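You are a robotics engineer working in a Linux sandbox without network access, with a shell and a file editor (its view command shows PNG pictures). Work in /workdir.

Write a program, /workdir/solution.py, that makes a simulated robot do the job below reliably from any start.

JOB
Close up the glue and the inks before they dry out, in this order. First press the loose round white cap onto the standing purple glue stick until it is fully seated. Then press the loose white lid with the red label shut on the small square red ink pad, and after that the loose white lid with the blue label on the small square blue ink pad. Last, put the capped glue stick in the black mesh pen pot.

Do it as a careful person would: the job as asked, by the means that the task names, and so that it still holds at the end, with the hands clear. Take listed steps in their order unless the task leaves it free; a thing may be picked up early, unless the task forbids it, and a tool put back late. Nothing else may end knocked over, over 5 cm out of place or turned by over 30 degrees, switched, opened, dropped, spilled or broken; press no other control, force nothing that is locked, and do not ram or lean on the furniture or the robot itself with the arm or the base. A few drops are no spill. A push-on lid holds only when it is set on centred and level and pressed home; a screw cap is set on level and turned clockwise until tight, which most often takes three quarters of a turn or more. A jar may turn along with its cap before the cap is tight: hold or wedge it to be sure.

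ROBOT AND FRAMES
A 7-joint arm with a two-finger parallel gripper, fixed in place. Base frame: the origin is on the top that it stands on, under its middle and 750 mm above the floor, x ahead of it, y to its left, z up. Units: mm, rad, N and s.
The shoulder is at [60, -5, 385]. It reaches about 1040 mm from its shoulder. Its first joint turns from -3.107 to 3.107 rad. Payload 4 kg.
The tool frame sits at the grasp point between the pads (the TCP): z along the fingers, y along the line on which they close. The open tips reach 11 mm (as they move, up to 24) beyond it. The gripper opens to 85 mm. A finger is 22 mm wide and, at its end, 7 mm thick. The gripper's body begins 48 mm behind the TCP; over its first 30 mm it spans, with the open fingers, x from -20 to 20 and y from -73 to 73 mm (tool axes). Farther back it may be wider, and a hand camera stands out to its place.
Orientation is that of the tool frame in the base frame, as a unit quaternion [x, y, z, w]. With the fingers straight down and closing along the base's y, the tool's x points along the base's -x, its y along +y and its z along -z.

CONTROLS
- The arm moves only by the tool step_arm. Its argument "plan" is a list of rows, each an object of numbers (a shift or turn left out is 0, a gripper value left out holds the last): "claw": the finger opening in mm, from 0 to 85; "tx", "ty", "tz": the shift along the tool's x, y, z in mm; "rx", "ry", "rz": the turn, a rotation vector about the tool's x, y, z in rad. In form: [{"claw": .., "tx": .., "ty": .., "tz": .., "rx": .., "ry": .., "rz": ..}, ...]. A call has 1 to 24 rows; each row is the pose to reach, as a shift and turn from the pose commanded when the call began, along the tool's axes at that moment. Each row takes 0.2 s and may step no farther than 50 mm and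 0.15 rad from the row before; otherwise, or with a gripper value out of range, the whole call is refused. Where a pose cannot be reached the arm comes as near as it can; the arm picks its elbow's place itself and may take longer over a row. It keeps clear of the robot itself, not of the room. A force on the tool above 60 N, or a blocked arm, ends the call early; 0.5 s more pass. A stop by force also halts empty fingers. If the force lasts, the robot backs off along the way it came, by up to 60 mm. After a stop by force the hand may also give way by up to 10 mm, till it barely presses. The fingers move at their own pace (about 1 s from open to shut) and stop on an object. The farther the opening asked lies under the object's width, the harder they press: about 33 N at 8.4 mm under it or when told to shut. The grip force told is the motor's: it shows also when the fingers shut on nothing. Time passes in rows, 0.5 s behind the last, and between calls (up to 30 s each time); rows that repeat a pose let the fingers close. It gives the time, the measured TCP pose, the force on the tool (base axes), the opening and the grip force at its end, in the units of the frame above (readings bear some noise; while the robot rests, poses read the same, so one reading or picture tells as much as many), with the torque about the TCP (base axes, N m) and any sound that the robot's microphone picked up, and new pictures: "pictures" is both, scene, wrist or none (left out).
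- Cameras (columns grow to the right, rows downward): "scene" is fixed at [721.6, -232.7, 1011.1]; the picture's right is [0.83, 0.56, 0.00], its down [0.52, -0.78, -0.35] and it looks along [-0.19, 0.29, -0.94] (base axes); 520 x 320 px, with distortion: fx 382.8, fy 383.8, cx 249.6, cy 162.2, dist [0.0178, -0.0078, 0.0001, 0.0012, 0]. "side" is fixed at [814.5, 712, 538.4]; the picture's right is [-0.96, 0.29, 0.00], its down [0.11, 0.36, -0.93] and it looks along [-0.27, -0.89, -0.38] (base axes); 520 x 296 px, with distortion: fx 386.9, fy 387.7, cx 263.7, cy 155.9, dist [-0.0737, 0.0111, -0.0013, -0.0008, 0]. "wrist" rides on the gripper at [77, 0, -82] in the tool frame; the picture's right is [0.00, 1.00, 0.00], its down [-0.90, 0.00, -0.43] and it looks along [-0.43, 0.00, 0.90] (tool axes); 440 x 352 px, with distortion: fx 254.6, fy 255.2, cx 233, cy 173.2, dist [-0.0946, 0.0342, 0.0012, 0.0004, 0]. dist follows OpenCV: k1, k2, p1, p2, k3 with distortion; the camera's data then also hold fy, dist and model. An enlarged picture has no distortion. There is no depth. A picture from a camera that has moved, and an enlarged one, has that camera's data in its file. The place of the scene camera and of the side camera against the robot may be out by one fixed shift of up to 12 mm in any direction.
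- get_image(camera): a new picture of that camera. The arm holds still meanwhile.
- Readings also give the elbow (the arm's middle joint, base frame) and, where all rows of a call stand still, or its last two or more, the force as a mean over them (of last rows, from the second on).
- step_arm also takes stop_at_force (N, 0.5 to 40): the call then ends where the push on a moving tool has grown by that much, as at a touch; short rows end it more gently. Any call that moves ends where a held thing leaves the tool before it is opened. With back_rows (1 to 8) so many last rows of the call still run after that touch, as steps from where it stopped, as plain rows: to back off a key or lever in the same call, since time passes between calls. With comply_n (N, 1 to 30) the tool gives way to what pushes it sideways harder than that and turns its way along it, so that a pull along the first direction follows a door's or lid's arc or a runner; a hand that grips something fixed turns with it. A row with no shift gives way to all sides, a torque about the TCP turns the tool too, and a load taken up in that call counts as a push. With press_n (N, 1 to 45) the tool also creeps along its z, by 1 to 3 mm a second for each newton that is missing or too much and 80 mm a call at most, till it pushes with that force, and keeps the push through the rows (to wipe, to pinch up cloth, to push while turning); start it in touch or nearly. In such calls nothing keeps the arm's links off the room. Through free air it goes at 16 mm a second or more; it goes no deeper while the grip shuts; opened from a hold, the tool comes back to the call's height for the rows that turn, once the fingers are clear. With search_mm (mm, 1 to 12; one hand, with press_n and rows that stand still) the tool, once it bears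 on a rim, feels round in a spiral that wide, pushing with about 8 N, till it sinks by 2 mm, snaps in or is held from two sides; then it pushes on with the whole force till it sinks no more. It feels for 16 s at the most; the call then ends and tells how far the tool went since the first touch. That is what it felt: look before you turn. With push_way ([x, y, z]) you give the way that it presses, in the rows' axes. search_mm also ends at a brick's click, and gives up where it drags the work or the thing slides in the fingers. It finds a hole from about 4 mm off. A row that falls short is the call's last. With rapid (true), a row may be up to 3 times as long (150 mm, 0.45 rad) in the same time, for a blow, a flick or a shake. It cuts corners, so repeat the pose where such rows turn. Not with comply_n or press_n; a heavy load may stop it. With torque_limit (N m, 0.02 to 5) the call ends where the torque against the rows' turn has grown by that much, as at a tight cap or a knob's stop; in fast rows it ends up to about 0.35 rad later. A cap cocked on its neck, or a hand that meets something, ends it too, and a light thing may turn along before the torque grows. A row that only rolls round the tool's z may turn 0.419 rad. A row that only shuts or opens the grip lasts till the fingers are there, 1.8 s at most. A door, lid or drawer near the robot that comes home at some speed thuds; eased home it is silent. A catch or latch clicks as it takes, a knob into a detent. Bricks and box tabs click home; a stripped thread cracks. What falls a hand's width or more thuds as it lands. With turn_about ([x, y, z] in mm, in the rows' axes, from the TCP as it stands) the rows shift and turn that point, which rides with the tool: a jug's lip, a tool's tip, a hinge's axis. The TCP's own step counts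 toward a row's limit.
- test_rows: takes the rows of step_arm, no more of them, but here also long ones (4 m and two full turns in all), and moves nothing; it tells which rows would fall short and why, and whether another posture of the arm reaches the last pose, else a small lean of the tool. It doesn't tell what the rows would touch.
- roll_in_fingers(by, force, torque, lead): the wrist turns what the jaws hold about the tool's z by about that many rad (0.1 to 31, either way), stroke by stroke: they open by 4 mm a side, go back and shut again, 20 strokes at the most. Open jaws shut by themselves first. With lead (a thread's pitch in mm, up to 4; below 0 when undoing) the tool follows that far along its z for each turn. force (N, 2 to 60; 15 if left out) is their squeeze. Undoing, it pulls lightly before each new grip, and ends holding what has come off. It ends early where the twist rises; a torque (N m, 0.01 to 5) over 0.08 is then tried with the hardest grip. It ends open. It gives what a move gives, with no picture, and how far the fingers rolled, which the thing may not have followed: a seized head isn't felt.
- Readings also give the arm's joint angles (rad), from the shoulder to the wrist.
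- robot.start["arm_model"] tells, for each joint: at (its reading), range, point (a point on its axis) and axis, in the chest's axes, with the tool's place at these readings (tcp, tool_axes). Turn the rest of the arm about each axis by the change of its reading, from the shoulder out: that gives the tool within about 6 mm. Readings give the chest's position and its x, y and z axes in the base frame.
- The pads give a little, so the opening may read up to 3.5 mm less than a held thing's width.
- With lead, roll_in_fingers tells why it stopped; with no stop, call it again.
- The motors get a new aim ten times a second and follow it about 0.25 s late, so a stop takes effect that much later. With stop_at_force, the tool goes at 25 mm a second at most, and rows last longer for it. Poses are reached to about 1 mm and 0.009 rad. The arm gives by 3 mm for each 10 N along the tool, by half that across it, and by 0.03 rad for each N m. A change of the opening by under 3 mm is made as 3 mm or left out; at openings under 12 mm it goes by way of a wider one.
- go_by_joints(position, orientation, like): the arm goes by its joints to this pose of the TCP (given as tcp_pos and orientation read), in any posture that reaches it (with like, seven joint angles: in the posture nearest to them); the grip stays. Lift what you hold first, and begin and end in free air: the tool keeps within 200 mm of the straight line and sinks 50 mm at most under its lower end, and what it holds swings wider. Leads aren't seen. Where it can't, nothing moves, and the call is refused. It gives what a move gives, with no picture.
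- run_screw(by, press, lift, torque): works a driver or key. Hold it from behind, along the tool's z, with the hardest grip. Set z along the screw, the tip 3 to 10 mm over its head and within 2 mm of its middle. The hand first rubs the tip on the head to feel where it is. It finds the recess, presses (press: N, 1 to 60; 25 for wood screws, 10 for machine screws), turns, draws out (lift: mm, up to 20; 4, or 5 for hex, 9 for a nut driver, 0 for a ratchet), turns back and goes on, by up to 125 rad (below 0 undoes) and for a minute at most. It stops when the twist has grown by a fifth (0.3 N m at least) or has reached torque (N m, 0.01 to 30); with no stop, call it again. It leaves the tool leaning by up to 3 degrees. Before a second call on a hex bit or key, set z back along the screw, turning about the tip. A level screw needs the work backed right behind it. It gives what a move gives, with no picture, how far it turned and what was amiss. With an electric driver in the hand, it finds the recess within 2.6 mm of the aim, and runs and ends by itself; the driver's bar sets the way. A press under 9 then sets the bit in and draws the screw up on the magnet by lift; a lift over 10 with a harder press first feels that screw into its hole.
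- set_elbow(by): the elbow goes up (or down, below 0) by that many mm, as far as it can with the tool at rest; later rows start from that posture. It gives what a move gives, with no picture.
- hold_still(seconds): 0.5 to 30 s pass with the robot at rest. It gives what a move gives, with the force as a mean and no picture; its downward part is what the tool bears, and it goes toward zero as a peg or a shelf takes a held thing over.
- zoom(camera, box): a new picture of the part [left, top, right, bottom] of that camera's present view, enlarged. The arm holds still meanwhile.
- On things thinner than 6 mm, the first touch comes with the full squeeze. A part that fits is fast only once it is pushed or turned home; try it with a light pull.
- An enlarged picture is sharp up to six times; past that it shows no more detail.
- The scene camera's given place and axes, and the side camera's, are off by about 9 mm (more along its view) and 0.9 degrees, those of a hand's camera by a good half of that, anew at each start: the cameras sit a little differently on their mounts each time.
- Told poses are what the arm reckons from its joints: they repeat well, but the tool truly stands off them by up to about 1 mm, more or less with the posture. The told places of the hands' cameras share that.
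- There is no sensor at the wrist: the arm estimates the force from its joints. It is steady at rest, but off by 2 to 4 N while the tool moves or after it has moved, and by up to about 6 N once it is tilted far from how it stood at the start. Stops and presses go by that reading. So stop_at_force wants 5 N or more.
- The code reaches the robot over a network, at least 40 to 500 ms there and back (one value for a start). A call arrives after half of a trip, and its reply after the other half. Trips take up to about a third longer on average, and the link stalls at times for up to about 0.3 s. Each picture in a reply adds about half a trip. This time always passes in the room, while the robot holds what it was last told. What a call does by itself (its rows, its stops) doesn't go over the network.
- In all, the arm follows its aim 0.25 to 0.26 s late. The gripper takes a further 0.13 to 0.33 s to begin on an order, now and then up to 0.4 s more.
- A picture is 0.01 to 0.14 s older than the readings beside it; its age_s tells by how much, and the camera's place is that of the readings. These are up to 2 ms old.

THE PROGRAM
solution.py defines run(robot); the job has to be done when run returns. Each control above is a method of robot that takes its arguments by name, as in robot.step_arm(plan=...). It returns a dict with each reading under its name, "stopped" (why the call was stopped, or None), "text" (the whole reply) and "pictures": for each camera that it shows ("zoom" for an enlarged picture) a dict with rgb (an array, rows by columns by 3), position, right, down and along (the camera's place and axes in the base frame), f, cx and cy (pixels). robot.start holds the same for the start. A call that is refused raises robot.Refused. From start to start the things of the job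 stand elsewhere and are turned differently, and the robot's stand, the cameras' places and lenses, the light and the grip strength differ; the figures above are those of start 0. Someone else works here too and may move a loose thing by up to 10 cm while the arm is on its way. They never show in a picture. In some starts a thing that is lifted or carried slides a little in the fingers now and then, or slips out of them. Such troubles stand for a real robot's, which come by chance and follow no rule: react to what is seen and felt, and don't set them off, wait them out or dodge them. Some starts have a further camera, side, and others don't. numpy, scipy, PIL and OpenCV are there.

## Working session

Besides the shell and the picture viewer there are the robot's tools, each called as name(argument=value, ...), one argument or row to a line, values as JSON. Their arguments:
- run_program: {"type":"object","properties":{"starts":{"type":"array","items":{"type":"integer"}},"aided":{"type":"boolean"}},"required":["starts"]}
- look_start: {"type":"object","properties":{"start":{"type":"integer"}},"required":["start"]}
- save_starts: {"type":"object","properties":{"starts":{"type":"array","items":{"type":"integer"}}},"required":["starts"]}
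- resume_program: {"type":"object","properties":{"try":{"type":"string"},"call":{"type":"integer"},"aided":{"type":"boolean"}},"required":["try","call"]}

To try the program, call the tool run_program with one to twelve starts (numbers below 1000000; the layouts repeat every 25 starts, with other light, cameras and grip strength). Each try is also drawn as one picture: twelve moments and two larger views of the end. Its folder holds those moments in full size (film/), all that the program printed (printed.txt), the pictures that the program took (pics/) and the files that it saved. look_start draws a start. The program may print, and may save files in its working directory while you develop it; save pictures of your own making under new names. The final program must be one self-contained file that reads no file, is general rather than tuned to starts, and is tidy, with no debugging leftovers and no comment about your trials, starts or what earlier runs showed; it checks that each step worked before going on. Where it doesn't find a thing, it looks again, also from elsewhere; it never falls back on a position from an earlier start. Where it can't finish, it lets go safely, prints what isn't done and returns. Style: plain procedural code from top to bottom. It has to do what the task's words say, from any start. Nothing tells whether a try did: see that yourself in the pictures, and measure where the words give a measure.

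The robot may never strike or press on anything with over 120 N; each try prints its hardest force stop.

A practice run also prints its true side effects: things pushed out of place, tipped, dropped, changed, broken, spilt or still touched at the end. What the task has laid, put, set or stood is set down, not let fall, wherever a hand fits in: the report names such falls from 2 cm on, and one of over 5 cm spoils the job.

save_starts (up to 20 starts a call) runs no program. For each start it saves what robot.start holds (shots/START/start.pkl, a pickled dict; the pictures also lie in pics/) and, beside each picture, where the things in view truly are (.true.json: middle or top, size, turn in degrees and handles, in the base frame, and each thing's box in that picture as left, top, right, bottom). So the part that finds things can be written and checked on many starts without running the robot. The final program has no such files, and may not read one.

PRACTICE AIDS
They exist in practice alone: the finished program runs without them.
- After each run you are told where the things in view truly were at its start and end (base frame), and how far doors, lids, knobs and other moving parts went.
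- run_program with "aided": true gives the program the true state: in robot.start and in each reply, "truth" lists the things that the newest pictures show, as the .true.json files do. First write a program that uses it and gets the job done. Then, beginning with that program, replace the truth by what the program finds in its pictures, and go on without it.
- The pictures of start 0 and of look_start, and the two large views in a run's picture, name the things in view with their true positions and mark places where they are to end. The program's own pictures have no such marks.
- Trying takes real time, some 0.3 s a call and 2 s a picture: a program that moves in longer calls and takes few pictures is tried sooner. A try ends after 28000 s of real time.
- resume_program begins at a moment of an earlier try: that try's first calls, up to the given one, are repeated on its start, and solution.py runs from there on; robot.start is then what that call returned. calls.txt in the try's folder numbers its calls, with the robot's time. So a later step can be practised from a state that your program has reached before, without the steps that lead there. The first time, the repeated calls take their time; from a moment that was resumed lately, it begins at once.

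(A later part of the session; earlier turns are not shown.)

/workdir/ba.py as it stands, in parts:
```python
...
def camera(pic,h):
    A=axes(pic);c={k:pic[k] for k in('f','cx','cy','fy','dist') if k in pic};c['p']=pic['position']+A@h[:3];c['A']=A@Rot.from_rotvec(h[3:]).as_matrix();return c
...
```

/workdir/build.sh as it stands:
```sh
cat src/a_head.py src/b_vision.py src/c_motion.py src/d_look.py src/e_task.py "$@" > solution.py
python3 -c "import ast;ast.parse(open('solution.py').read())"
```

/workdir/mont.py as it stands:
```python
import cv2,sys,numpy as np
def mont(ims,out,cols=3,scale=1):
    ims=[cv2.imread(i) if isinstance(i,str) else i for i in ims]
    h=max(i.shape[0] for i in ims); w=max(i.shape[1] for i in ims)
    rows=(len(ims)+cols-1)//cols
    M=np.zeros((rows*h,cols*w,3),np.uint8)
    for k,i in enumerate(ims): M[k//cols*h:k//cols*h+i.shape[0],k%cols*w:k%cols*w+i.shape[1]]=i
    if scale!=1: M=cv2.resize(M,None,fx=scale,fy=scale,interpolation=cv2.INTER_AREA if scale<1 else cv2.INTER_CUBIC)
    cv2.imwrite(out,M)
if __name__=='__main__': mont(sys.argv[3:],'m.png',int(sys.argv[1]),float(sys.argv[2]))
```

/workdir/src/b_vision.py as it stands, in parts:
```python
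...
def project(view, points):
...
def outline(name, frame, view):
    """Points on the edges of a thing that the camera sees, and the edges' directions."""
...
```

```bash
cd /workdir && head -60 runs/010_start5/printed.txt | cut -c1-150; python3 mont.py 1 1 runs/010_start5/film.png
```

```text
hand camera: support 0.98 [ 75.2   -0.99 -90.47]
   tile cap 0.88 [659.  -64.4   0. ]
   measure cap scene 0.84 [ 6.5909e+02 -6.4740e+01  8.0000e-02] [ 0.1 -0.   0. ]
   tile stick 0.46 [867.9 128.7   0. ]
   measure stick scene 0.46 [8.6809e+02 1.2796e+02 1.5000e-01] [ 0.1  0.1 -0. ]
   tile red lid 0.75 [ 426.2 -112.6    0. ]
   measure red lid scene 0.84 [ 4.2679e+02 -1.1285e+02  4.0000e-01] [ 1.000e-01 -0.000e+00  1.797e+02]
   tile red pad 0.81 [ 568.2 -146.3    0. ]
   measure red pad scene 0.69 [ 5.6873e+02 -1.4652e+02  2.9000e-01] [ 0.   0.  20.1]
   tile blue lid 0.77 [436.9  29.2   0. ]
   measure blue lid scene 0.73 [4.3765e+02 2.8800e+01 4.2000e-01] [ 0.000e+00 -1.000e-01  1.798e+02]
   tile blue pad 0.81 [ 5.661e+02 -4.220e+01  1.000e-01]
   measure blue pad scene 0.69 [ 5.6647e+02 -4.2580e+01  2.9000e-01] [ 0.  -0.  65.4]
   tile pot 0.35 [821.2  52.1  -0. ]
   measure pot scene 0.26 [ 8.200e+02  5.185e+01 -1.000e-01] [ 0.  0. -0.]
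   tile pot 0.33 [ 8.228e+02  3.170e+01 -1.000e-01]
   measure pot side 0.25 [ 8.2158e+02  3.3180e+01 -1.7000e-01] [-0. -0.  0.]
   tile pot 0.12 [ 1.020e+02 -7.655e+02 -1.000e-01]
   measure pot side 0.07 [ 1.1199e+02 -7.5833e+02 -2.1000e-01] [ 0. -0. -0.]
   tile pot 0.35 [821.2  52.1  -0. ]
   measure pot scene 0.27 [ 8.2004e+02  5.1870e+01 -8.0000e-02] [0. 0. 0.]
   tile pot 0.12 [  93.3 -322.8    0. ]
   measure pot scene 0.05 [ 9.6020e+01 -3.2414e+02  1.0000e-02] [0. 0. 0.]
   tile pot 0.34 [ 8.228e+02  3.160e+01 -1.000e-01]
   measure pot side 0.24 [ 8.2158e+02  3.3120e+01 -1.8000e-01] [-0. -0. -0.]
   tile pot 0.11 [ 1.014e+02 -7.671e+02 -2.000e-01]
   measure pot side 0.07 [ 1.1045e+02 -7.6252e+02 -1.6000e-01] [-0.  0.  0.]
   tile pot 0.11 [ 458.2 -381.7   -0. ]
   measure pot wrist 0.09 [ 4.7854e+02 -3.7546e+02 -3.0000e-02] [ 0. -0. -0.]
   tile pot 0.34 [821.2  52.1  -0. ]
   measure pot scene 0.26 [ 8.2009e+02  5.1870e+01 -7.0000e-02] [ 0.1  0.  -0. ]
   tile pot 0.33 [ 8.229e+02  3.160e+01 -1.000e-01]
   measure pot side 0.25 [ 8.2156e+02  3.3140e+01 -1.8000e-01] [-0. -0.  0.]
   tile pot 0.15 [  -71.7 -1040.      0. ]
   measure pot side 0.06 [-6.97000e+01 -1.02898e+03  4.00000e-02] [ 0. -0. -0.]
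   tile pot 0.35 [821.2  52.1  -0. ]
   measure pot scene 0.27 [ 8.1996e+02  5.1860e+01 -9.0000e-02] [-0.  0.  0.]
   tile pot 0.33 [ 8.228e+02  3.140e+01 -1.000e-01]
   measure pot side 0.25 [ 8.2152e+02  3.3160e+01 -1.8000e-01] [-0. -0.  0.]
   tile pot 0.12 [ 1.021e+02 -7.654e+02 -1.000e-01]
   measure pot side 0.06 [ 1.1210e+02 -7.5854e+02 -2.0000e-01] [0. 0. 0.]
   tile pot 0.22 [8.223e+02 2.060e+01 1.000e-01]
   measure pot wrist 0.19 [8.2206e+02 2.0990e+01 1.0000e-01] [0.1 0.1 0. ]
   wide stick 0.39 [ 8.649e+02  9.230e+01 -1.000e-01]
   measure stick wrist 0.44 [8.6446e+02 9.2150e+01 7.7000e-01] [-0. -0. -0.]
   wide cap 0.87 [ 6.61e+02 -1.00e+02 -1.00e-01]
   measure cap wrist 0.78 [ 6.6048e+02 -9.9910e+01 -2.0000e-02] [-0.  -0.1 -0. ]
   plan cap 2.72 ((array([-2.7833609e-18,  3.4906585e-01,  0.0000000e+00]), np.float64(-1.7510764209549775e-17)), 25)
   measure cap wrist 0.89 [ 6.5995e+02 -1.0022e+02 -4.0000e-02] [-0.1 -0.1 -0. ]
   measure stick wrist 0.72 [864.45  91.81   1.24] [-0.  -0.1 -0. ]
   grip cap 0.84 [-0.19  0.02 -0.23] [-0.  -0.1 -0. ] 24.9
   line up [-0.37 -0.37  0.49]
   line up [0.33 0.13 0.09]
   lowered [ 1.17 -0.13 -0.19] [-0.7 -1.2  4.7]  None
   measure cap wrist 0.87 [864.13  92.05  69.68] [ 0.2 -0.1 15.1]
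   touch [ 0.1  -0.55  0.75] [ 0.2  0.8 -0.2] 
   press [ 0.7  0.  -0.2] [-0.4  0.6  4.6]  None
   press [ 0.9  0.3 -0.3] [-1.  -0.2  7. ]  None
   press [ 0.9  0.2 -0.5] [-1.4 -0.2  9.6]  None
   press [ 1.2  0.2 -0.6] [-1.7  0.3 11.6]  None
```

```bash
cd /workdir && cat > src/z_debug.py <<'EOF'


# ---- development recorder
import pickle
np.set_printoptions(suppress=True, linewidth=200)
LOG = []
_make_view, _fit, _run, _recognise = make_view, fit, run, recognise
DEPTH = [0]

def make_view(picture, camera):
    view = _make_view(picture, camera)
    view.picture = picture
    return view

def _pack(view):
    p = dict(view.picture); p["rgb"] = cv2.imencode(".png", np.asarray(p["rgb"], np.uint8))[1]
    return dict(picture=p, camera=view.camera.copy(), free=np.packbits(view.free > 0.5), shape=view.free.shape, tool=getattr(view, "tool", None))

def fit(name, guesses, view, *a, **k):
    r = _fit(name, guesses, view, *a, **k)
    if not DEPTH[0]:
        LOG.append(dict(kind="fit", name=name, guesses=guesses, view=_pack(view), args=a, kw=k, result=r))
        print(f"      #{len(LOG) - 1}", end="")
    return r

def recognise(name, view, *a, **k):
    DEPTH[0] += 1
    r = _recognise(name, view, *a, **k)
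    DEPTH[0] -= 1
    LOG.append(dict(kind="rec", name=name, view=_pack(view), args=a, kw=k, result=r))
    return r

def run(robot):
    try:
        _run(robot)
    finally:
        pickle.dump(LOG, open("log.pkl", "wb"))
EOF
sh build.sh src/z_debug.py
cat > rep.py <<'EOF'
"""offline replay helpers"""
import pickle, sys, cv2, numpy as np
from mont import mont
exec("".join(open(f"src/{f}.py").read() for f in ["a_head", "b_vision", "c_motion", "d_look"]))
np.set_printoptions(suppress=True, linewidth=200, precision=2)
def load(run): return pickle.load(open(f"runs/{run}/log.pkl", "rb"))
def unpack(v):
    p = dict(v["picture"]); p["rgb"] = cv2.imdecode(p["rgb"], 1)
    view = make_view(p, v["camera"]); view.raw = p["rgb"]
    view.free = np.unpackbits(v["free"])[:v["shape"][0] * v["shape"][1]].reshape(v["shape"]).astype(np.float32)
    if v["tool"] is not None: view.tool = v["tool"]
    return view
def draw(view, items, text="", scale=1, gamma=1.0):
    im = (255 * (view.raw[..., ::-1] / 255.) ** gamma).astype(np.uint8).copy()
    edge = cv2.morphologyEx((view.free > .5).astype(np.uint8), cv2.MORPH_GRADIENT, np.ones((2, 2))) > 0
    im[edge] = (255, 128, 0)
    if scale != 1: im = cv2.resize(im, None, fx=scale, fy=scale, interpolation=cv2.INTER_CUBIC)
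    for k, (name, frame) in enumerate(items):
        for x, y in (project(view, outline(name, frame, view)[0]) + .5) * scale - .5:
            cv2.circle(im, (int(round(x * 16)), int(round(y * 16))), 14, [(0, 255, 0), (0, 0, 255), (0, 255, 255)][k % 3], -1, cv2.LINE_AA, 4)
    cv2.putText(im, text, (4, 16), 0, .55, (0, 0, 0), 3); cv2.putText(im, text, (4, 16), 0, .55, (0, 255, 255), 1)
    return im
def show(entries, cols=3, scale=1, gamma=1.0, out="m.png"):
    ims = []
    for tag, e in entries:
        v = unpack(e["view"]); rs = [e["result"]] if e["kind"] == "fit" else e["result"][:3]
        ims.append(draw(v, [(e["name"], r[0]) for r in rs], f"{tag} {e['name']} " + " ".join(f"{r[1]:.2f}" for r in rs), gamma=gamma))
    mont(ims, out, cols, scale)
if __name__ == "__main__":
    es = []
    for a in sys.argv[3:]:
        run, ks = a.split(":"); L = load(run)
        es += [(f"{run[4:]}#{k}", L[int(k)]) for k in ks.split(",")]
    show(es, int(sys.argv[1]), float(sys.argv[2]))
EOF
```

```text
(no output)
```

run_program(
  starts=[3,4,7,8,9,10,11,12,13,14],
)

```text
start 3: the program ran to its end; ended at 225 s after 238 calls; force stops 0; side effects: none; picture: runs/011_start3/film.png
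truly, at the start (base frame, mm): purple glue stick middle [787.0, 84.0, 44.0], turned -33.0 degrees; red ink pad middle [437.0, 40.0, 10.0], turned -168.0 degrees; blue ink pad middle [563.0, 108.0, 10.0], turned 103.0 degrees; pen pot middle [798.0, -384.0, 49.0], turned 129.0 degrees; blue ink pad lid middle [340.0, -10.0, 6.0], turned 180.0 degrees; purple glue stick cap middle [560.0, -100.0, 15.0], turned 180.0 degrees
truly, at the end (base frame, mm): purple glue stick middle [787.0, 84.0, 44.0], turned -33.0 degrees; red ink pad middle [438.0, 40.0, 10.0], turned -167.0 degrees; blue ink pad middle [564.0, 109.0, 10.0], turned 103.0 degrees; pen pot middle [798.0, -384.0, 49.0], turned 129.0 degrees; red ink pad lid middle [438.0, 40.0, 18.0], turned -168.0 degrees; purple glue stick cap middle [525.0, -93.0, 13.0], turned -101.0 degrees; blue ink pad lid middle [564.0, 109.0, 18.0], turned -167.0 degrees; small acrylic block middle [480.0, -286.0, 12.0], turned -175.0 degrees
truly, parts that move: stamp case lid turns from 0 (shut) to 178 (open) degrees: -0 at the start, -0 to -0 on the way, -0 at the end; stamping platform lid turns from 0 (shut) to 180 (open) degrees: -0.3 at the start, -0.3 to -0.3 on the way, -0.3 at the end; mister pump head slides from 0 (shut) to 5 (open) mm: -0 at the start, -0 to -0 on the way, -0 at the end
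20 [756.   83.4  -0. ]
      #148   measure capped stick scene 0.21 [762.3   88.69  -0.04] [0.1 0.1 0. ]
   tile capped stick 0.19 [ 138.2 -189.2    0. ]
      #150   measure capped stick scene 0.10 [ 133.09 -189.57    0.02] [-0.1  0.1  0. ]
   tile capped stick 0.17 [ 141.3 -240.9    0. ]
      #152   measure capped stick scene 0.10 [ 140.25 -241.68    0.01] [-0.1 -0.   0. ]
   tile capped stick 0.25 [779.4  53.5   0.1]
      #158   measure capped stick side 0.21 [779.79  64.74   0.02] [-0.   0.1 -0. ]
   tile capped stick 0.24 [ 197.8 -202.9   -0.1]
      #160   measure capped stick side 0.12 [ 206.6  -192.88   -0.14] [-0.  0. -0.]
   tile capped stick 0.16 [ -23.6 -430.8   -0. ]
      #162   measure capped stick side 0.11 [ -34.83 -442.76    0.06] [-0. -0. -0.]
   tile capped stick 0.25 [ 140.8 -185.6    0. ]
      #172   measure capped stick scene 0.09 [ 143.35 -184.17    0.01] [ 0. -0.  0.]
   tile capped stick 0.17 [ 141.7 -241.1    0. ]
      #174   measure capped stick scene 0.10 [ 140.64 -240.31    0.01] [ 0.1 -0.  -0. ]
   tile capped stick 0.17 [757.4  85.1  -0. ]
      #176   measure capped stick scene 0.19 [773.4   99.11  -0.01] [ 0. -0.  0.]
   tile capped stick 0.25 [779.5  53.8   0.1]
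      #182   measure capped stick side 0.23 [779.88  64.65  -0.01] [-0.   0.1  0. ]
   tile capped stick 0.24 [ 196.9 -195.9    0. ]
      #184   measure capped stick side 0.15 [ 200.89 -196.86    0.07] [-0. -0. -0.]
   tile capped stick 0.19 [ -23.5 -429.7    0. ]
      #186   measure capped stick side 0.11 [ -23.07 -427.86    0.01] [ 0. -0.  0.]
   tile capped stick 0.23 [ 142.1 -184.5    0. ]
      #196   measure capped stick scene 0.11 [ 145.29 -184.96    0.01] [0.1 0.  0. ]
   tile capped stick 0.19 [756.9  84.6  -0. ]
      #198   measure capped stick scene 0.19 [773.35  99.1   -0.01] [ 0. -0.  0.]
   tile capped stick 0.17 [ 141.8 -241.2    0. ]
      #200   measure capped stick scene 0.12 [ 140.43 -240.14    0.01] [ 0.1 -0.  -0. ]
   tile capped stick 0.25 [779.6  53.6   0.1]
      #206   measure capped stick side 0.19 [779.77  64.78   0.06] [-0.   0.1  0. ]
   tile capped stick 0.24 [ 196.6 -195.5    0. ]
      #208   measure capped stick side 0.13 [ 200.55 -197.17    0.01] [-0. -0. -0.]
   tile capped stick 0.18 [ -23.6 -429.9    0. ]
      #210   measure capped stick side 0.12 [ -34.36 -442.25    0.1 ] [-0. -0.  0.]
   tile capped stick 0.29 [797.8  86.9   0. ]
      #216   measure capped stick wrist 0.12 [807.4   89.83   0.03] [0. 0. 0.]
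pot False

start 4: the program ran to its end; ended at 279 s after 196 calls; force stops 0; side effects: none; picture: runs/011_start4/film.png
truly, at the start (base frame, mm): purple glue stick middle [658.0, 334.0, 44.0], turned 66.0 degrees; red ink pad middle [345.0, 410.0, 10.0], turned 119.0 degrees; blue ink pad middle [222.0, 437.0, 10.0], turned -93.0 degrees; pen pot middle [662.0, 607.0, 49.0], turned -92.0 degrees
truly, at the end (base frame, mm): purple glue stick middle [663.0, 606.0, 48.0], turned 67.0 degrees; red ink pad middle [345.0, 411.0, 10.0], turned 120.0 degrees; blue ink pad middle [222.0, 437.0, 10.0], turned -93.0 degrees; pen pot middle [662.0, 607.0, 49.0], turned -92.0 degrees; purple glue stick cap middle [663.0, 606.0, 87.0], turned -150.0 degrees; stamping platform lid middle [837.0, 563.0, 14.0], turned to -0.3 degrees (shut 0.0, open 180.0); stamping platform middle [841.0, 559.0, 9.0], turned -135.0 degrees; woof word stamp middle [849.0, 545.0, 10.0], turned 45.0 degrees; cream card middle [933.0, 736.0, 0.0], its own corners [[940.0, 799.0, 0.0], [871.0, 720.0, 0.0], [927.0, 672.0, 0.0], [996.0, 751.0, 0.0]], 100% lying open; red ink pad lid middle [345.0, 411.0, 18.0], turned -150.0 degrees; kraft card offcut middle [909.0, 378.0, 0.0], its own corners [[941.0, 403.0, 0.0], [871.0, 394.0, 0.0], [876.0, 354.0, 0.0], [946.0, 363.0, 0.0]], 100% lying open; white card scrap middle [561.0, 232.0, 0.0], its own corners [[570.0, 300.0, 0.0], [493.0, 224.0, 0.0], [552.0, 164.0, 0.0], [629.0, 240.0, 0.0]], 100% lying open
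truly, parts that move: stamping platform lid turns from 0 (shut) to 180 (open) degrees: -0.3 at the start, -0.3 to -0.3 on the way, -0.3 at the end; stamp case lid turns from 0 (shut) to 178 (open) degrees: -0 at the start, -0 to -0 on the way, -0 at the end; mister pump head slides from 0 (shut) to 5 (open) mm: -0 at the start, -0 to -0 on the way, -0 at the end; heat tool switch slides from 0 (shut) to 14 (open) mm: 0 at the start, 0 to 0 on the way, 0 at the end
1 -0.  -2.6]
      #73   grip blue lid 0.67 [-0.07 -0.02 -0.24] [ 0.1  0.  -0.1] 50.0
   lowered [-0.09 -0.24  1.89] [ 0.1 -0.7  1. ]  stopped in row 3: the force on the tool changed by as much as was asked; the commanded pose now lies on the row's line, as far along as the tool got
      #74   measure blue lid wrist 0.67 [222.24 436.    14.25] [ -0.1  -0.  -92.4]
   line up [-0.26  0.81  0.18]
   touch [ 0.36 -0.31 -1.28] [-0.2 -1.3  1.4] 
   press [ 0.   0.1 -0.3] [-0.4 -2.6  6.1]  None
   press [ 0.   0.1 -0.5] [-0.8 -3.1 11.8]  None
   press [ 0.1  0.  -1.5] [-1.7 -4.6 16.7] heard: snap None
   press [ 0.1  0.2 -1.6] [-2.1 -5.9 22.8] heard: snap None
   press [ 0.3  0.5 -1.7] [-2.5 -7.1 27. ] heard: snap None
   press [ 0.3  1.  -1.6] [-1.6 -7.6 32.5] heard: snap None
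   press [ 0.4  1.3 -1.6] [-2.  -7.9 38.3] heard: snap None
   press [ 0.5  1.5 -1.6] [-2.2 -6.6 43.2] heard: snap None
   press [ 0.6  1.7 -1.7] [-2.7 -6.9 48.9] heard: snap None
      #75   measure blue lid wrist 0.81 [222.1  436.81  13.04] [ -0.1  -0.1 -92.5]
   sounds heard: snap
blue True
   wide pot 0.49 [660.2 605.2  -0. ]
      #78   measure pot wrist 0.60 [659.55 605.07  -0.53] [-0.  0.  0.]
   wide capped stick 0.07 [663.4 329.1   0. ]
   tile capped stick 0.18 [ 184.4 -223.6   -0. ]
      #85   measure capped stick scene 0.10 [ 187.31 -221.85   -0.  ] [-0.  -0.1 -0. ]
   tile capped stick 0.36 [673.7 311.8  -0.1]
      #91   measure capped stick side 0.24 [672.79 313.68   0.11] [-0.   0.1  0. ]
   tile capped stick 0.20 [224.3  25.    0.2]
      #93   measure capped stick side 0.10 [225.9   17.93  -0.07] [-0.  -0.1  0. ]
   tile capped stick 0.18 [ 201.  -248.3    0.1]
      #95   measure capped stick side 0.10 [ 199.17 -268.78   -0.11] [-0. -0. -0.]
   tile capped stick 0.36 [658.6 346.8   0. ]
      #101   measure capped stick scene 0.44 [658.91 346.97   0.11] [ 0.1  0.1 -0. ]
   wide capped stick 0.12 [664.  331.6   0.1]
      #104   measure capped stick wrist 0.49 [659.89 333.96   0.27] [-0.3  0.1  0. ]
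   plan capped stick 8.56 ((array([ 0.13667101,  0.50544704, -0.        ]), np.float64(-0.26408117580447915)), 25)
      #105   measure capped stick wrist 0.88 [659.94 334.41   0.17] [-0.3  0.1  0. ]
      #106   measure pot wrist 0.40 [661.01 605.58   1.11] [ 0.  -0.1  0. ]
      #108   grip capped stick 0.58 [ 0.49  0.41 -0.13] [ 0.2  0.1 -0. ] 24.5
   line up [-0.62 -0.28 -0.66]
   line up [-0.02 -0.08  0.14]
   lowered [ 0.62  0.28 -0.94] [ 0.6 -2.9  1.9]  None
pot True

start 7: the program ran to its end; ended at 176 s after 188 calls; force stops 0; side effects: none; picture: runs/011_start7/film.png
truly, at the start (base frame, mm): purple glue stick middle [342.0, -287.0, 44.0], turned -123.0 degrees; red ink pad middle [193.0, -599.0, 10.0], turned -61.0 degrees; blue ink pad middle [164.0, -426.0, 10.0], turned 120.0 degrees; pen pot middle [-2.0, -225.0, 49.0], turned 127.0 degrees; white card scrap middle [283.0, -389.0, 0.0], its own corners [[241.0, -335.0, 0.0], [241.0, -443.0, 0.0], [325.0, -444.0, 0.0], [325.0, -336.0, 0.0]], 100% lying open; dog stamp middle [372.0, -502.0, 19.0], turned -90.0 degrees; small acrylic block middle [286.0, -520.0, 12.0], turned -85.0 degrees; large acrylic block middle [373.0, -503.0, 9.0], turned 90.0 degrees; purple glue stick cap middle [100.0, -440.0, 15.0], turned -90.0 degrees; black ink pad middle [379.0, -603.0, 11.0], turned -109.0 degrees; black ink pad lid middle [379.0, -603.0, 6.0], turned -109.0 degrees; brown ink pad lid middle [522.0, -338.0, 18.0], turned -57.0 degrees; brown ink pad middle [522.0, -338.0, 10.0], turned -57.0 degrees; paw stamp middle [533.0, -525.0, 19.0], turned -90.0 degrees; gold ink pad lid middle [556.0, -428.0, 18.0], turned -111.0 degrees; square acrylic block middle [532.0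, -525.0, 9.0], turned 90.0 degrees
truly, at the end (base frame, mm): purple glue stick middle [342.0, -289.0, 44.0], turned -122.0 degrees; red ink pad middle [192.0, -598.0, 10.0], turned -61.0 degrees; blue ink pad middle [164.0, -428.0, 10.0], turned 120.0 degrees; pen pot middle [-2.0, -225.0, 49.0], turned 127.0 degrees; blue ink pad lid middle [164.0, -428.0, 18.0], turned -59.0 degrees; purple glue stick cap middle [342.0, -289.0, 83.0], turned -16.0 degrees; white card scrap middle [283.0, -389.0, 0.0], its own corners [[241.0, -335.0, 0.0], [241.0, -443.0, 0.0], [325.0, -444.0, 0.0], [325.0, -336.0, 0.0]], 100% lying open; stamping platform lid middle [245.0, 40.0, 14.0], turned to -0.3 degrees (shut 0.0, open 180.0); stamping platform middle [249.0, 40.0, 9.0], turned -90.0 degrees; woof word stamp middle [265.0, 35.0, 10.0], turned 90.0 degrees
truly, parts that move: stamp case lid turns from 0 (shut) to 178 (open) degrees: -0 at the start, -0 to -0 on the way, -0 at the end; stamping platform lid turns from 0 (shut) to 180 (open) degrees: -0.3 at the start, -0.3 to -0.3 on the way, -0.3 at the end
e blue pad 0.55 [ 164.  -425.8   -0.1]
      #69   measure blue pad wrist 0.68 [ 163.37 -425.35   -0.4 ] [ 0.  -0.  30.2]
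   wide blue lid 0.50 [   9.9 -659.3   -0.1]
      #73   measure blue lid wrist 0.86 [   9.74 -659.44    0.02] [  0.   0. -90.]
   plan blue lid 0.05 ((array([0., 0., 0.]), np.float64(-0.07681615375291062)), 50)
      #74   measure blue lid wrist 0.84 [   9.76 -659.35   -0.29] [ -0.  -0. -90.]
      #75   measure blue pad wrist 0.47 [ 163.34 -425.38   -0.04] [ 0.   0.  30.2]
      #77   grip blue lid 0.71 [ 0.11  0.01 -0.12] [ 0.  -0.  -0.2] 49.9
   line up [ 0.39  0.47 -0.54]
   lowered [-0.39 -0.67  1.54] [0.7 0.7 0.9]  stopped in row 3: the force on the tool changed by as much as was asked; the commanded pose now lies on the row's line, as far along as the tool got
      #78   measure blue lid wrist 0.78 [ 163.04 -426.45   13.42] [ -0.1  -0.  -59.5]
   touch [ 1.15  0.42 -0.44] [ 1.1 -0.1 -0.1] 
   press [ 0.  -0.3 -0.3] [0.6 0.7 6.9]  None
   press [-0.1 -0.5 -0.5] [ 0.3  2.1 12.3]  None
   press [ 0.  -0.2 -1.6] [-1.9  2.6 15.6] heard: snap None
   press [ 0.1 -0.4 -1.7] [-2.6  4.1 23.6] heard: snap None
   press [ 0.1 -0.6 -1.8] [-2.9  5.2 28.1] heard: snap None
   press [ 0.2 -0.7 -1.9] [-2.6  5.  34.3] heard: snap None
   press [ 0.2 -0.7 -1.9] [-2.9  6.6 40.9] heard: snap None
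   press [ 0.1 -0.9 -1.8] [-3.1  6.  46.6] heard: snap None
      #79   measure blue lid wrist 0.84 [ 163.21 -427.49   12.26] [ -0.1  -0.1 -59.4]
   sounds heard: snap
blue True
   wide pot 0.50 [  -2.2 -226.5   -0.1]
      #82   measure pot wrist 0.32 [  -2.2  -222.92    0.11] [ 0.1 -0.1 -0. ]
   wide pot 0.04 [-40.4 -87.3   0. ]
   tile pot 0.15 [-48.1 185.8  -0. ]
      #88   measure pot scene 0.09 [-52.39 184.52   0.  ] [ 0. -0.  0.]
   tile pot 0.11 [  95.7 -144.5   -0. ]
      #90   measure pot scene 0.05 [  85.69 -141.47   -0.01] [-0. -0. -0.]
   tile pot 0.33 [560.9 487.7   0. ]
      #96   measure pot side 0.21 [569.59 486.91   0.11] [ 0.  0. -0.]
   tile pot 0.13 [   6.8 -250.2   -0. ]
      #98   measure pot side 0.11 [   7.71 -247.16   -0.07] [-0.  -0.1 -0. ]
   tile pot 0.13 [-66.9 739.4   0.1]
      #100   measure pot side 0.07 [-72.84 732.11   0.03] [-0. -0.  0.]
   tile pot 0.71 [   6.  -217.7    0. ]
      #106   measure pot scene 0.43 [   6.76 -217.49    0.09] [ 0.  -0.1 -0. ]
   wide pot 0.52 [  -2.4 -226.5   -0.1]
      #110   measure pot wrist 0.33 [  -2.6  -226.28   -0.75] [ 0.  0. -0.]
   wide pot 0.06 [-42.  -89.2  -0. ]
pot False

start 8: the program ran to its end; ended at 224 s after 263 calls; force stops 0; side effects: none; picture: runs/011_start8/film.png
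truly, at the start (base frame, mm): purple glue stick middle [581.0, 42.0, 44.0], turned 55.0 degrees; red ink pad middle [319.0, 157.0, 10.0], turned -99.0 degrees; blue ink pad middle [405.0, -102.0, 10.0], turned -134.0 degrees; pen pot middle [280.0, -31.0, 49.0], turned 88.0 degrees; blue ink pad lid middle [660.0, 10.0, 6.0], turned 0.0 degrees; purple glue stick cap middle [440.0, 100.0, 15.0], turned 0.0 degrees; red ink pad lid middle [670.0, 150.0, 6.0], turned 0.0 degrees
truly, at the end (base frame, mm): purple glue stick middle [280.0, -30.0, 48.0], turned 40.0 degrees; red ink pad middle [319.0, 158.0, 10.0], turned -99.0 degrees; blue ink pad middle [405.0, -102.0, 10.0], turned -134.0 degrees; pen pot middle [280.0, -31.0, 49.0], turned 89.0 degrees; purple glue stick cap middle [280.0, -30.0, 87.0], turned -30.0 degrees; red ink pad lid middle [319.0, 158.0, 18.0], turned -9.0 degrees; blue ink pad lid middle [543.0, -19.0, 6.0], turned 166.0 degrees; white card scrap middle [389.0, 283.0, 0.0], its own corners [[335.0, 241.0, 0.0], [443.0, 241.0, 0.0], [444.0, 325.0, 0.0], [336.0, 325.0, 0.0]], 100% lying open; small acrylic block middle [520.0, 286.0, 12.0], turned 5.0 degrees
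truly, parts that move: stamp case lid turns from 0 (shut) to 178 (open) degrees: -0 at the start, -0 to -0 on the way, -0 at the end; stamping platform lid turns from 0 (shut) to 180 (open) degrees: -0.3 at the start, -0.3 to -0.3 on the way, -0.3 at the end
   0.  89.4]
   tile blue lid 0.19 [399.8 -99.1  -0. ]
      #196   measure blue lid scene 0.12 [ 356.38 -102.87   -0.03] [ 0.  -0.  48.9]
   tile blue lid 0.19 [ 365.1 -107.1    0. ]
      #198   measure blue lid scene 0.12 [ 394.03 -103.53   -0.01] [  0.    0.  -42.2]
   tile blue lid 0.15 [ 388.6 -119.6    0. ]
      #200   measure blue lid scene 0.12 [ 394.84 -104.94    0.01] [  0.    0.  -41.6]
   tile blue lid 0.46 [ 436.4 -112.1    0. ]
      #206   measure blue lid side 0.14 [ 438.97 -112.61   -0.01] [  -0.     0.  -134.6]
   tile blue lid 0.13 [407.  -84.8  -0. ]
      #208   measure blue lid side 0.12 [406.28 -80.79  -0.09] [-0.   0.  46.8]
   tile blue lid 0.13 [-729.5  550.2   -0. ]
      #210   measure blue lid side 0.08 [-723.48  543.69   -0.13] [  0.    0.  140.9]
   tile blue lid 0.19 [ 393.8 -110.2    0. ]
      #220   measure blue lid scene 0.10 [ 383.98 -118.8     0.  ] [  0.   -0.  -99.4]
   tile blue lid 0.14 [ 377.9 -126.6    0. ]
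      #222   measure blue lid scene 0.08 [391.72 -90.36  -0.  ] [ -0.   -0.  -17.5]
   tile blue lid 0.47 [ 435.5 -112.4   -0. ]
      #228   measure blue lid side 0.12 [ 433.42 -114.15   -0.  ] [   0.    -0.  -135.5]
   tile blue lid 0.13 [-731.5  550.5   -0. ]
      #230   measure blue lid side 0.10 [-717.03  538.19   -0.02] [  0.   0. 140.]
   tile blue lid 0.13 [406.8 -84.6  -0. ]
      #232   measure blue lid side 0.11 [412.23 -85.67  -0.05] [-0.   0.  43.4]
   tile blue lid 0.18 [418.8 -89.5  -0. ]
      #238   measure blue lid wrist 0.12 [420.46 -85.68  -0.03] [ -0.   -0.  -40.6]
   tile blue lid 0.16 [385.6 -83.7   0. ]
      #240   measure blue lid wrist 0.09 [384.8  -84.77   0.06] [ 0.   0.  48.7]
blue False
   wide pot 0.62 [282.6 -31.3  -0.1]
      #244   measure pot wrist 0.40 [280.4  -29.98  -0.12] [ 0.  -0.1  0. ]
   wide capped stick 0.32 [582.3  42.2  -0.1]
      #248   measure capped stick wrist 0.46 [582.39  41.93   0.16] [-0.  -0.1  0. ]
   plan capped stick 5.92 ((array([ 0.        , -0.17453293,  0.        ]), np.float64(1.9938944209136848e-17)), 25)
      #249   measure capped stick wrist 0.59 [582.44  42.26   0.24] [-0.  -0.1  0. ]
      #250   measure pot wrist 0.67 [280.25 -29.69  -0.37] [ 0. -0. -0.]
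      #251   grip capped stick 0.63 [-0.52 -0.34  0.17] [-0.1  0.1  0. ] 24.8
   lowered [-1.15 -0.03  1.03] [-0.6 -1.   0.6]  stopped in row 24: the force on the tool changed by as much as was asked; the commanded pose now lies on the row's line, as far along as the tool got
pot True

start 9: the program ran to its end; ended at 212 s after 160 calls; force stops 0; side effects: none; picture: runs/011_start9/film.png
truly, at the start (base frame, mm): purple glue stick middle [480.0, -66.0, 44.0], turned -19.0 degrees; red ink pad middle [370.0, -31.0, 10.0], turned -159.0 degrees; blue ink pad middle [316.0, 58.0, 10.0], turned 104.0 degrees; pen pot middle [212.0, 177.0, 49.0], turned 1.0 degrees; dog stamp middle [451.0, 372.0, 19.0], turned 0.0 degrees; large acrylic block middle [453.0, 373.0, 9.0], turned -180.0 degrees; small acrylic block middle [470.0, 286.0, 12.0], turned 5.0 degrees; black ink pad middle [553.0, 380.0, 11.0], turned -19.0 degrees; white card scrap middle [339.0, 283.0, 0.0], its own corners [[285.0, 241.0, 0.0], [393.0, 241.0, 0.0], [394.0, 325.0, 0.0], [286.0, 325.0, 0.0]], 100% lying open; black ink pad lid middle [553.0, 380.0, 6.0], turned -19.0 degrees; paw stamp middle [475.0, 533.0, 19.0], turned 0.0 degrees; square acrylic block middle [475.0, 532.0, 9.0], turned 180.0 degrees; gold ink pad lid middle [378.0, 556.0, 18.0], turned -21.0 degrees; brown ink pad lid middle [288.0, 522.0, 18.0], turned 33.0 degrees; gold ink pad middle [378.0, 556.0, 10.0], turned -21.0 degrees; brown ink pad middle [288.0, 522.0, 10.0], turned 33.0 degrees
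truly, at the end (base frame, mm): purple glue stick middle [213.0, 178.0, 48.0], turned 41.0 degrees; red ink pad middle [369.0, -32.0, 10.0], turned -158.0 degrees; blue ink pad middle [317.0, 59.0, 10.0], turned 104.0 degrees; pen pot middle [212.0, 177.0, 49.0], turned 1.0 degrees; purple glue stick cap middle [213.0, 178.0, 87.0], turned 31.0 degrees; blue ink pad lid middle [317.0, 59.0, 18.0], turned 14.0 degrees; white card scrap middle [339.0, 283.0, 0.0], its own corners [[285.0, 241.0, 0.0], [393.0, 241.0, 0.0], [394.0, 325.0, 0.0], [286.0, 325.0, 0.0]], 100% lying open; red ink pad lid middle [369.0, -32.0, 18.0], turned 22.0 degrees; small acrylic block middle [470.0, 286.0, 12.0], turned 5.0 degrees; dog stamp middle [451.0, 372.0, 19.0], turned 0.0 degrees; large acrylic block middle [453.0, 373.0, 9.0], turned -180.0 degrees; stamping platform lid middle [-90.0, 245.0, 14.0], turned to -0.3 degrees (shut 0.0, open 180.0); woof word stamp middle [-85.0, 265.0, 10.0], turned 180.0 degrees; stamping platform middle [-90.0, 249.0, 9.0], turned 0.0 degrees; kraft card offcut middle [-10.0, 425.0, 0.0], its own corners [[-50.0, 431.0, 0.0], [5.0, 388.0, 0.0], [30.0, 419.0, 0.0], [-25.0, 462.0, 0.0]], 100% lying open; brown ink pad lid middle [288.0, 522.0, 18.0], turned 33.0 degrees
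truly, parts that move: stamp case lid turns from 0 (shut) to 178 (open) degrees: -0 at the start, -0 to -0 on the way, -0 at the end; stamping platform lid turns from 0 (shut) to 180 (open) degrees: -0.3 at the start, -0.3 to -0.3 on the way, -0.3 at the end
3  0.1 -2.1] [-1.3  1.  37. ] heard: snap None
   press [ 0.3  0.1 -2.1] [-1.1  0.3 44.7] heard: snap None
   press [ 0.4  0.1 -2.2] [-1.9  0.1 53. ] heard: snap None
      #60   measure red lid wrist 0.78 [369.37 -31.96  12.36] [ 0.1 -0.1 21.5]
   sounds heard: snap
red True
   wide blue pad 0.58 [317.  58.  -0.]
      #64   measure blue pad wrist 0.74 [316.69  57.43  -0.38] [-0.  -0.  13.9]
   wide blue lid 0.61 [610.9  10.   -0.1]
      #68   measure blue lid wrist 0.86 [610.69   9.6   -0.17] [-0. -0.  0.]
   plan blue lid 0.68 ((array([ 0.00149589, -0.08725364,  0.        ]), np.float64(0.017142521083243798)), 50)
      #69   measure blue lid wrist 0.85 [610.19   9.76  -0.26] [-0.  -0.1  0. ]
      #70   measure blue pad wrist 0.61 [316.19  57.95  -0.37] [-0. -0. 14.]
      #71   grip blue lid 0.69 [-0.29 -0.01  0.23] [ 0.  -0.   0.1] 50.0
   line up [0.14 0.39 0.74]
   lowered [-0.34  0.21  1.16] [-0.8  0.2  0.6] heard: snap stopped in row 3: the force on the tool changed by as much as was asked; the commanded pose now lies on the row's line, as far along as the tool got
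      #72   measure blue lid wrist 0.74 [316.37  58.84  12.16] [ 0.4 -0.1 13.9]
   touch [-0.13  0.07  0.1 ] [-0.6 -1.3  1.5] heard: snap
   press [ 0.1  0.2 -0.4] [-0.9 -0.3  8.8] heard: snap None
   press [-0.1  0.1 -0.5] [-1.5 -0.5 17.4] heard: snap None
   press [-0.1  0.1 -0.6] [-2.  -0.9 23.4] heard: snap None
   press [ 0.   0.1 -0.8] [-2.7 -1.2 31.8] heard: snap None
   press [ 0.1  0.1 -0.9] [-3.5 -1.7 40.5] heard: snap None
   press [ 0.1  0.1 -1. ] [-2.5 -1.2 48.6] heard: snap None
      #73   measure blue lid wrist 0.70 [316.86  58.66  12.28] [ 0.4 -0.1 13.9]
   sounds heard: snap
blue True
   wide pot 0.56 [214.  179.1  -0.2]
      #76   measure pot wrist 0.40 [214.09 176.6   -0.13] [-0. -0.  0.]
   wide capped stick 0.46 [481.6 -66.2  -0.1]
      #80   measure capped stick wrist 0.50 [481.73 -66.93   0.14] [-0.1 -0.1 -0. ]
   plan capped stick 5.51 ((array([ 0.        , -0.17453293,  0.        ]), np.float64(5.3162272444506755e-17)), 25)
      #81   measure capped stick wrist 0.64 [481.51 -66.82   0.17] [-0.2 -0.1  0. ]
      #82   measure pot wrist 0.36 [213.36 178.52  -0.18] [-0. -0.  0.]
      #84   grip capped stick 0.69 [-0.2   0.29  0.34] [ 0.3  0.  -0. ] 24.8
   lowered [-0.38 -0.61  0.44] [-0.6  0.1  1.2]  stopped in row 24: the force on the tool changed by as much as was asked; the commanded pose now lies on the row's line, as far along as the tool got
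pot True

start 10: the program ran to its end; ended at 244 s after 231 calls; force stops 0; side effects: none; picture: runs/011_start10/film.png
truly, at the start (base frame, mm): purple glue stick middle [417.0, 351.0, 44.0], turned 82.0 degrees; red ink pad middle [286.0, 518.0, 10.0], turned -144.0 degrees; blue ink pad middle [431.0, 433.0, 10.0], turned -29.0 degrees; pen pot middle [72.0, 283.0, 49.0], turned 75.0 degrees; purple glue stick cap middle [276.0, 417.0, 15.0], turned 45.0 degrees; blue ink pad lid middle [495.0, 509.0, 6.0], turned 45.0 degrees; red ink pad lid middle [403.0, 615.0, 6.0], turned 45.0 degrees
truly, at the end (base frame, mm): purple glue stick middle [73.0, 283.0, 48.0], turned 113.0 degrees; red ink pad middle [286.0, 519.0, 10.0], turned -142.0 degrees; blue ink pad middle [430.0, 433.0, 10.0], turned -29.0 degrees; pen pot middle [72.0, 283.0, 49.0], turned 75.0 degrees; purple glue stick cap middle [73.0, 283.0, 87.0], turned 61.0 degrees; white card scrap middle [111.0, 511.0, 0.0], its own corners [[102.0, 443.0, 0.0], [178.0, 519.0, 0.0], [119.0, 579.0, 0.0], [43.0, 503.0, 0.0]], 100% lying open; stamping platform lid middle [-166.0, 180.0, 14.0], turned to -0.3 degrees (shut 0.0, open 180.0); woof word stamp middle [-177.0, 198.0, 10.0], turned -135.0 degrees; stamping platform middle [-169.0, 183.0, 9.0], turned 45.0 degrees; red ink pad lid middle [286.0, 519.0, 18.0], turned 39.0 degrees; kraft card offcut middle [-237.0, 364.0, 0.0], its own corners [[-269.0, 340.0, 0.0], [-200.0, 349.0, 0.0], [-205.0, 388.0, 0.0], [-274.0, 380.0, 0.0]], 100% lying open; small acrylic block middle [201.0, 606.0, 12.0], turned 50.0 degrees; dog stamp middle [127.0, 653.0, 19.0], turned 45.0 degrees; large acrylic block middle [127.0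, 655.0, 9.0], turned -135.0 degrees; blue ink pad lid middle [430.0, 433.0, 18.0], turned 61.0 degrees; brown ink pad lid middle [-95.0, 643.0, 18.0], turned 78.0 degrees
truly, parts that move: stamp case lid turns from 0 (shut) to 178 (open) degrees: -0 at the start, -0 to -0 on the way, -0 at the end; stamping platform lid turns from 0 (shut) to 180 (open) degrees: -0.3 at the start, -0.3 to -0.3 on the way, -0.3 at the end
 None
      #150   measure red lid wrist 0.84 [285.76 519.54  12.4 ] [-0.2  0.1 38.7]
   sounds heard: snap
red True
   wide blue pad 0.72 [430.7 434.8  -0. ]
      #154   measure blue pad wrist 0.83 [430.78 434.16  -0.16] [ 0.  -0.  60.6]
   wide blue lid 0.70 [495.  510.7   0. ]
      #158   measure blue lid wrist 0.88 [495.14 510.16   0.33] [ 0.  0. 45.]
   plan blue lid 0.02 ((array([0., 0., 0.]), np.float64(0.07839319076970622)), 50)
      #159   measure blue lid wrist 0.85 [494.87 509.86   0.02] [ 0. -0. 45.]
      #160   measure blue pad wrist 0.64 [430.39 433.82   0.23] [ 0.  -0.1 60.5]
      #161   grip blue lid 0.69 [-0.52  0.03  0.72] [-0.   0.  -0.1] 50.2
   lowered [0.24 0.48 1.42] [-1.3 -0.3  0.5]  stopped in row 3: the force on the tool changed by as much as was asked; the commanded pose now lies on the row's line, as far along as the tool got
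      #162   measure blue lid wrist 0.79 [430.51 434.27  13.66] [-0.2 -0.  60.5]
   touch [ 0.21  0.6  -0.48] [-3.8 -1.7  2.3] 
   press [ 0.   0.  -0.1] [-2.8 -0.7  6.9]  None
   press [ 0.5  0.3 -0.3] [-4.1 -1.5 11.4]  None
   press [ 0.8  0.6 -0.2] [-4.5 -2.8 16.7]  None
   press [ 0.8  0.8 -0.4] [-4.9 -3.6 21. ]  None
   press [ 0.6  0.7 -1.2] [-4.3 -3.  23.1] heard: snap None
   press [ 0.6  0.8 -1.3] [-4.2 -3.1 27.5] heard: snap None
   press [ 0.8  1.  -1.4] [-5.6 -4.7 32.8] heard: snap None
   press [ 0.9  1.  -1.4] [-5.6 -3.3 36.6] heard: snap None
   press [ 1.   1.2 -1.4] [-5.9 -4.  41. ] heard: snap None
   press [ 1.3  1.5 -1.5] [-6.2 -4.7 46. ] heard: snap None
   press [ 1.4  1.6 -1.5] [-5.6 -4.2 49.9] heard: snap None
      #163   measure blue lid wrist 0.88 [430.15 433.65  12.44] [-0.1 -0.1 60.6]
   sounds heard: snap
blue True
   wide pot 0.63 [ 72.  285.6  -0.1]
      #166   measure pot wrist 0.44 [ 73.13 283.78  -0.16] [-0. -0. -0.]
   wide capped stick 0.42 [417.6 353.3  -0. ]
      #170   measure capped stick wrist 0.52 [418.   353.14   0.19] [ 0.2 -0.1  0. ]
   plan capped stick 4.21 ((array([0., 0., 0.]), np.float64(-0.2617993877991495)), 25)
      #171   measure capped stick wrist 0.53 [417.91 352.46   0.13] [ 0.2 -0.1  0. ]
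      #172   measure pot wrist 0.70 [ 72.9  283.75  -0.22] [-0. -0. -0.]
      #173   grip capped stick 0.70 [ 0.01 -0.64  0.84] [-0.3 -0.1  0. ] 25.1
   lowered [-0.1  -1.08  0.56] [-0.1 -2.3  2.5]  stopped in row 24: the force on the tool changed by as much as was asked; the commanded pose now lies on the row's line, as far along as the tool got
pot True

start 11: the program ran to its end; ended at 195 s after 180 calls; force stops 0; side effects: none; picture: runs/011_start11/film.png
truly, at the start (base frame, mm): purple glue stick middle [377.0, 260.0, 44.0], turned -19.0 degrees; red ink pad middle [720.0, -45.0, 10.0], turned 149.0 degrees; blue ink pad middle [966.0, 34.0, 10.0], turned -80.0 degrees; pen pot middle [400.0, 117.0, 49.0], turned -43.0 degrees; kraft card offcut middle [240.0, 425.0, 0.0], its own corners [[200.0, 431.0, 0.0], [255.0, 388.0, 0.0], [280.0, 419.0, 0.0], [225.0, 462.0, 0.0]], 100% lying open; brown ink pad lid middle [538.0, 522.0, 18.0], turned 33.0 degrees; brown ink pad middle [538.0, 522.0, 10.0], turned 33.0 degrees; gift box roof middle [240.0, 651.0, 69.0], turned to -0.0 degrees (shut 0.0, open 200.0); white card scrap middle [589.0, 283.0, 0.0], its own corners [[535.0, 241.0, 0.0], [643.0, 241.0, 0.0], [644.0, 325.0, 0.0], [536.0, 325.0, 0.0]], 100% lying open; red marker middle [425.0, 623.0, 6.0], turned 93.0 degrees; stamping platform lid middle [160.0, 245.0, 14.0], turned to -0.3 degrees (shut 0.0, open 180.0); red marker cap middle [483.0, 628.0, 7.0], turned 93.0 degrees; stamping platform middle [160.0, 249.0, 9.0], turned 0.0 degrees; red card offcut middle [160.0, 515.0, 0.0], its own corners [[125.0, 482.0, 0.0], [208.0, 519.0, 0.0], [195.0, 548.0, 0.0], [112.0, 511.0, 0.0]], 100% lying open; brown marker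 middle [431.0, 655.0, 6.0], turned 86.0 degrees; gold ink pad lid middle [628.0, 556.0, 18.0], turned -21.0 degrees
truly, at the end (base frame, mm): purple glue stick middle [401.0, 117.0, 48.0], turned -35.0 degrees; red ink pad middle [724.0, -46.0, 10.0], turned 149.0 degrees; blue ink pad middle [971.0, 34.0, 10.0], turned -79.0 degrees; pen pot middle [400.0, 117.0, 49.0], turned -43.0 degrees; purple glue stick cap middle [401.0, 117.0, 87.0], turned 14.0 degrees; white card scrap middle [589.0, 283.0, 0.0], its own corners [[535.0, 241.0, 0.0], [643.0, 241.0, 0.0], [644.0, 325.0, 0.0], [536.0, 325.0, 0.0]], 100% lying open; stamping platform lid middle [160.0, 245.0, 14.0], turned to -0.3 degrees (shut 0.0, open 180.0); stamping platform middle [160.0, 249.0, 9.0], turned 0.0 degrees; woof word stamp middle [165.0, 265.0, 10.0], turned 180.0 degrees; kraft card offcut middle [240.0, 425.0, 0.0], its own corners [[200.0, 431.0, 0.0], [255.0, 388.0, 0.0], [280.0, 419.0, 0.0], [225.0, 462.0, 0.0]], 100% lying open; red ink pad lid middle [724.0, -46.0, 18.0], turned -31.0 degrees; small acrylic block middle [720.0, 286.0, 12.0], turned 5.0 degrees; dog stamp middle [701.0, 372.0, 19.0], turned 0.0 degrees; large acrylic block middle [703.0, 373.0, 9.0], turned -180.0 degrees; brown ink pad lid middle [538.0, 522.0, 18.0], turned 33.0 degrees
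truly, parts that move: gift box roof turns from 0 (shut) to 200 (open) degrees: -0 at the start, -0 to -0 on the way, -0 at the end; stamping platform lid turns from 0 (shut) to 180 (open) degrees: -0.3 at the start, -0.3 to -0.3 on the way, -0.3 at the end; stamp case lid turns from 0 (shut) to 178 (open) degrees: -0 at the start, -0 to -0 on the way, -0 at the end; mister pump head slides from 0 (shut) to 5 (open) mm: -0 at the start, -0 to -0 on the way, -0 at the end
-0.1 -1.5] [-2.6 -0.3 47.3] heard: snap None
      #61   measure red lid wrist 0.83 [723.8  -46.05  12.96] [ -0.1  -0.2 -30.9]
   sounds heard: snap
red True
   wide blue pad 0.69 [965.3  34.7  -0.2]
      #65   measure blue pad wrist 0.69 [964.59  33.94  -0.11] [-0.   0.  10.4]
   wide blue lid 0.67 [858.9  10.3   0. ]
      #69   measure blue lid wrist 0.89 [858.72   9.93   0.34] [ 0.   0.  -0.1]
   plan blue lid 6.32 ((array([-0.0095495 ,  0.69806639,  0.        ]), np.float64(0.01367908210678623)), 50)
      #70   measure blue lid wrist 0.87 [859.28  10.03  -0.02] [ 0.   0.1 -0. ]
      #71   measure blue pad wrist 0.60 [965.25  33.75  -0.43] [-0.   0.2 10.4]
      #72   grip blue lid 0.87 [0.55 0.03 0.08] [-0.  -0.8  0.1] 50.0
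   lowered [ 2.14 -0.31  1.66] [ 1.7 -0.2  4. ]  None
      #73   measure blue lid wrist 0.87 [967.53  33.35  12.87] [-0.  -0.7 10.2]
   touch [0.56 0.16 2.51] [0.7 1.7 3.1] 
   press [ 0.4 -0.2 -0.1] [0.7 0.9 3.6]  None
   press [ 0.8 -0.2 -0.4] [-0.9  1.   6.2]  None
   press [ 1.3  0.1 -0.6] [-1.7  0.1  8.4]  None
   press [ 1.3  0.1 -0.7] [-2.1  0.2 10.9]  None
   press [ 1.3  0.2 -0.8] [-1.4  0.5 13.1]  None
   press [ 1.3  0.2 -0.9] [-2.2  0.  15.4]  None
   press [ 1.3  0.2 -1.1] [-2.2  0.  17.4]  None
   press [ 1.1  0.2 -1.3] [-0.7  0.1 18.1]  None
   press [ 0.9  0.1 -2.3] [-3.1 -0.1 21.1] heard: snap None
   press [ 0.9  0.1 -2.3] [-1.9 -0.1 22.1] heard: snap None
   press [ 1.   0.2 -2.4] [-2.4 -0.6 24.7] heard: snap None
   press [ 1.   0.3 -1.3] [0.5 0.5 2. ] heard: snap stopped in row 2: the arm was blocked; the commanded pose is now the measured one
      #74   measure blue lid wrist 0.88 [970.24  34.1   12.32] [-0.  -0.6 10.3]
   sounds heard: snap
blue True
   wide pot 0.62 [400.4 117.7  -0.1]
      #77   measure pot wrist 0.40 [400.56 117.75  -0.72] [ 0.1 -0.   0. ]
   wide capped stick 0.36 [375.9 261.   -0. ]
      #81   measure capped stick wrist 0.49 [376.37 260.14   0.23] [-0.   0.2  0. ]
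   plan capped stick 4.12 ((array([0., 0., 0.]), np.float64(-2.5543510979434102e-17)), 25)
      #82   measure capped stick wrist 0.57 [376.7  260.23   0.17] [-0.1  0.2  0. ]
      #83   measure pot wrist 0.55 [400.28 116.99  -0.13] [0. 0. 0.]
      #84   grip capped stick 0.59 [0.8  0.36 0.38] [-0.2 -0.3 -0. ] 24.8
   lowered [-0.46 -0.52  0.99] [ 1.9  0.1 -3.4]  stopped in row 24: the force on the tool changed by as much as was asked; the commanded pose now lies on the row's line, as far along as the tool got
pot True

start 12: the program ran to its end; ended at 174 s after 169 calls; force stops 0; side effects: none; picture: runs/011_start12/film.png
truly, at the start (base frame, mm): purple glue stick middle [864.0, -33.0, 44.0], turned -5.0 degrees; red ink pad middle [429.0, -191.0, 10.0], turned 83.0 degrees; blue ink pad middle [427.0, 70.0, 10.0], turned 50.0 degrees; pen pot middle [675.0, -13.0, 49.0], turned -93.0 degrees; small acrylic block middle [480.0, -286.0, 12.0], turned -175.0 degrees; dog stamp middle [498.0, -372.0, 19.0], turned 180.0 degrees; large acrylic block middle [497.0, -373.0, 9.0], turned 0.0 degrees; black ink pad middle [396.0, -380.0, 11.0], turned 161.0 degrees; black ink pad lid middle [396.0, -380.0, 6.0], turned 161.0 degrees; white card scrap middle [610.0, -283.0, 0.0], its own corners [[665.0, -242.0, 0.0], [557.0, -241.0, 0.0], [556.0, -325.0, 0.0], [664.0, -326.0, 0.0]], 100% lying open; purple glue stick cap middle [560.0, -100.0, 15.0], turned 180.0 degrees; red ink pad lid middle [330.0, -150.0, 6.0], turned 180.0 degrees; paw stamp middle [475.0, -533.0, 19.0], turned 180.0 degrees; blue ink pad lid middle [340.0, -10.0, 6.0], turned 180.0 degrees; stamp scrubbing pad middle [190.0, -220.0, 7.0], turned 180.0 degrees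; square acrylic block middle [475.0, -532.0, 9.0], turned 0.0 degrees
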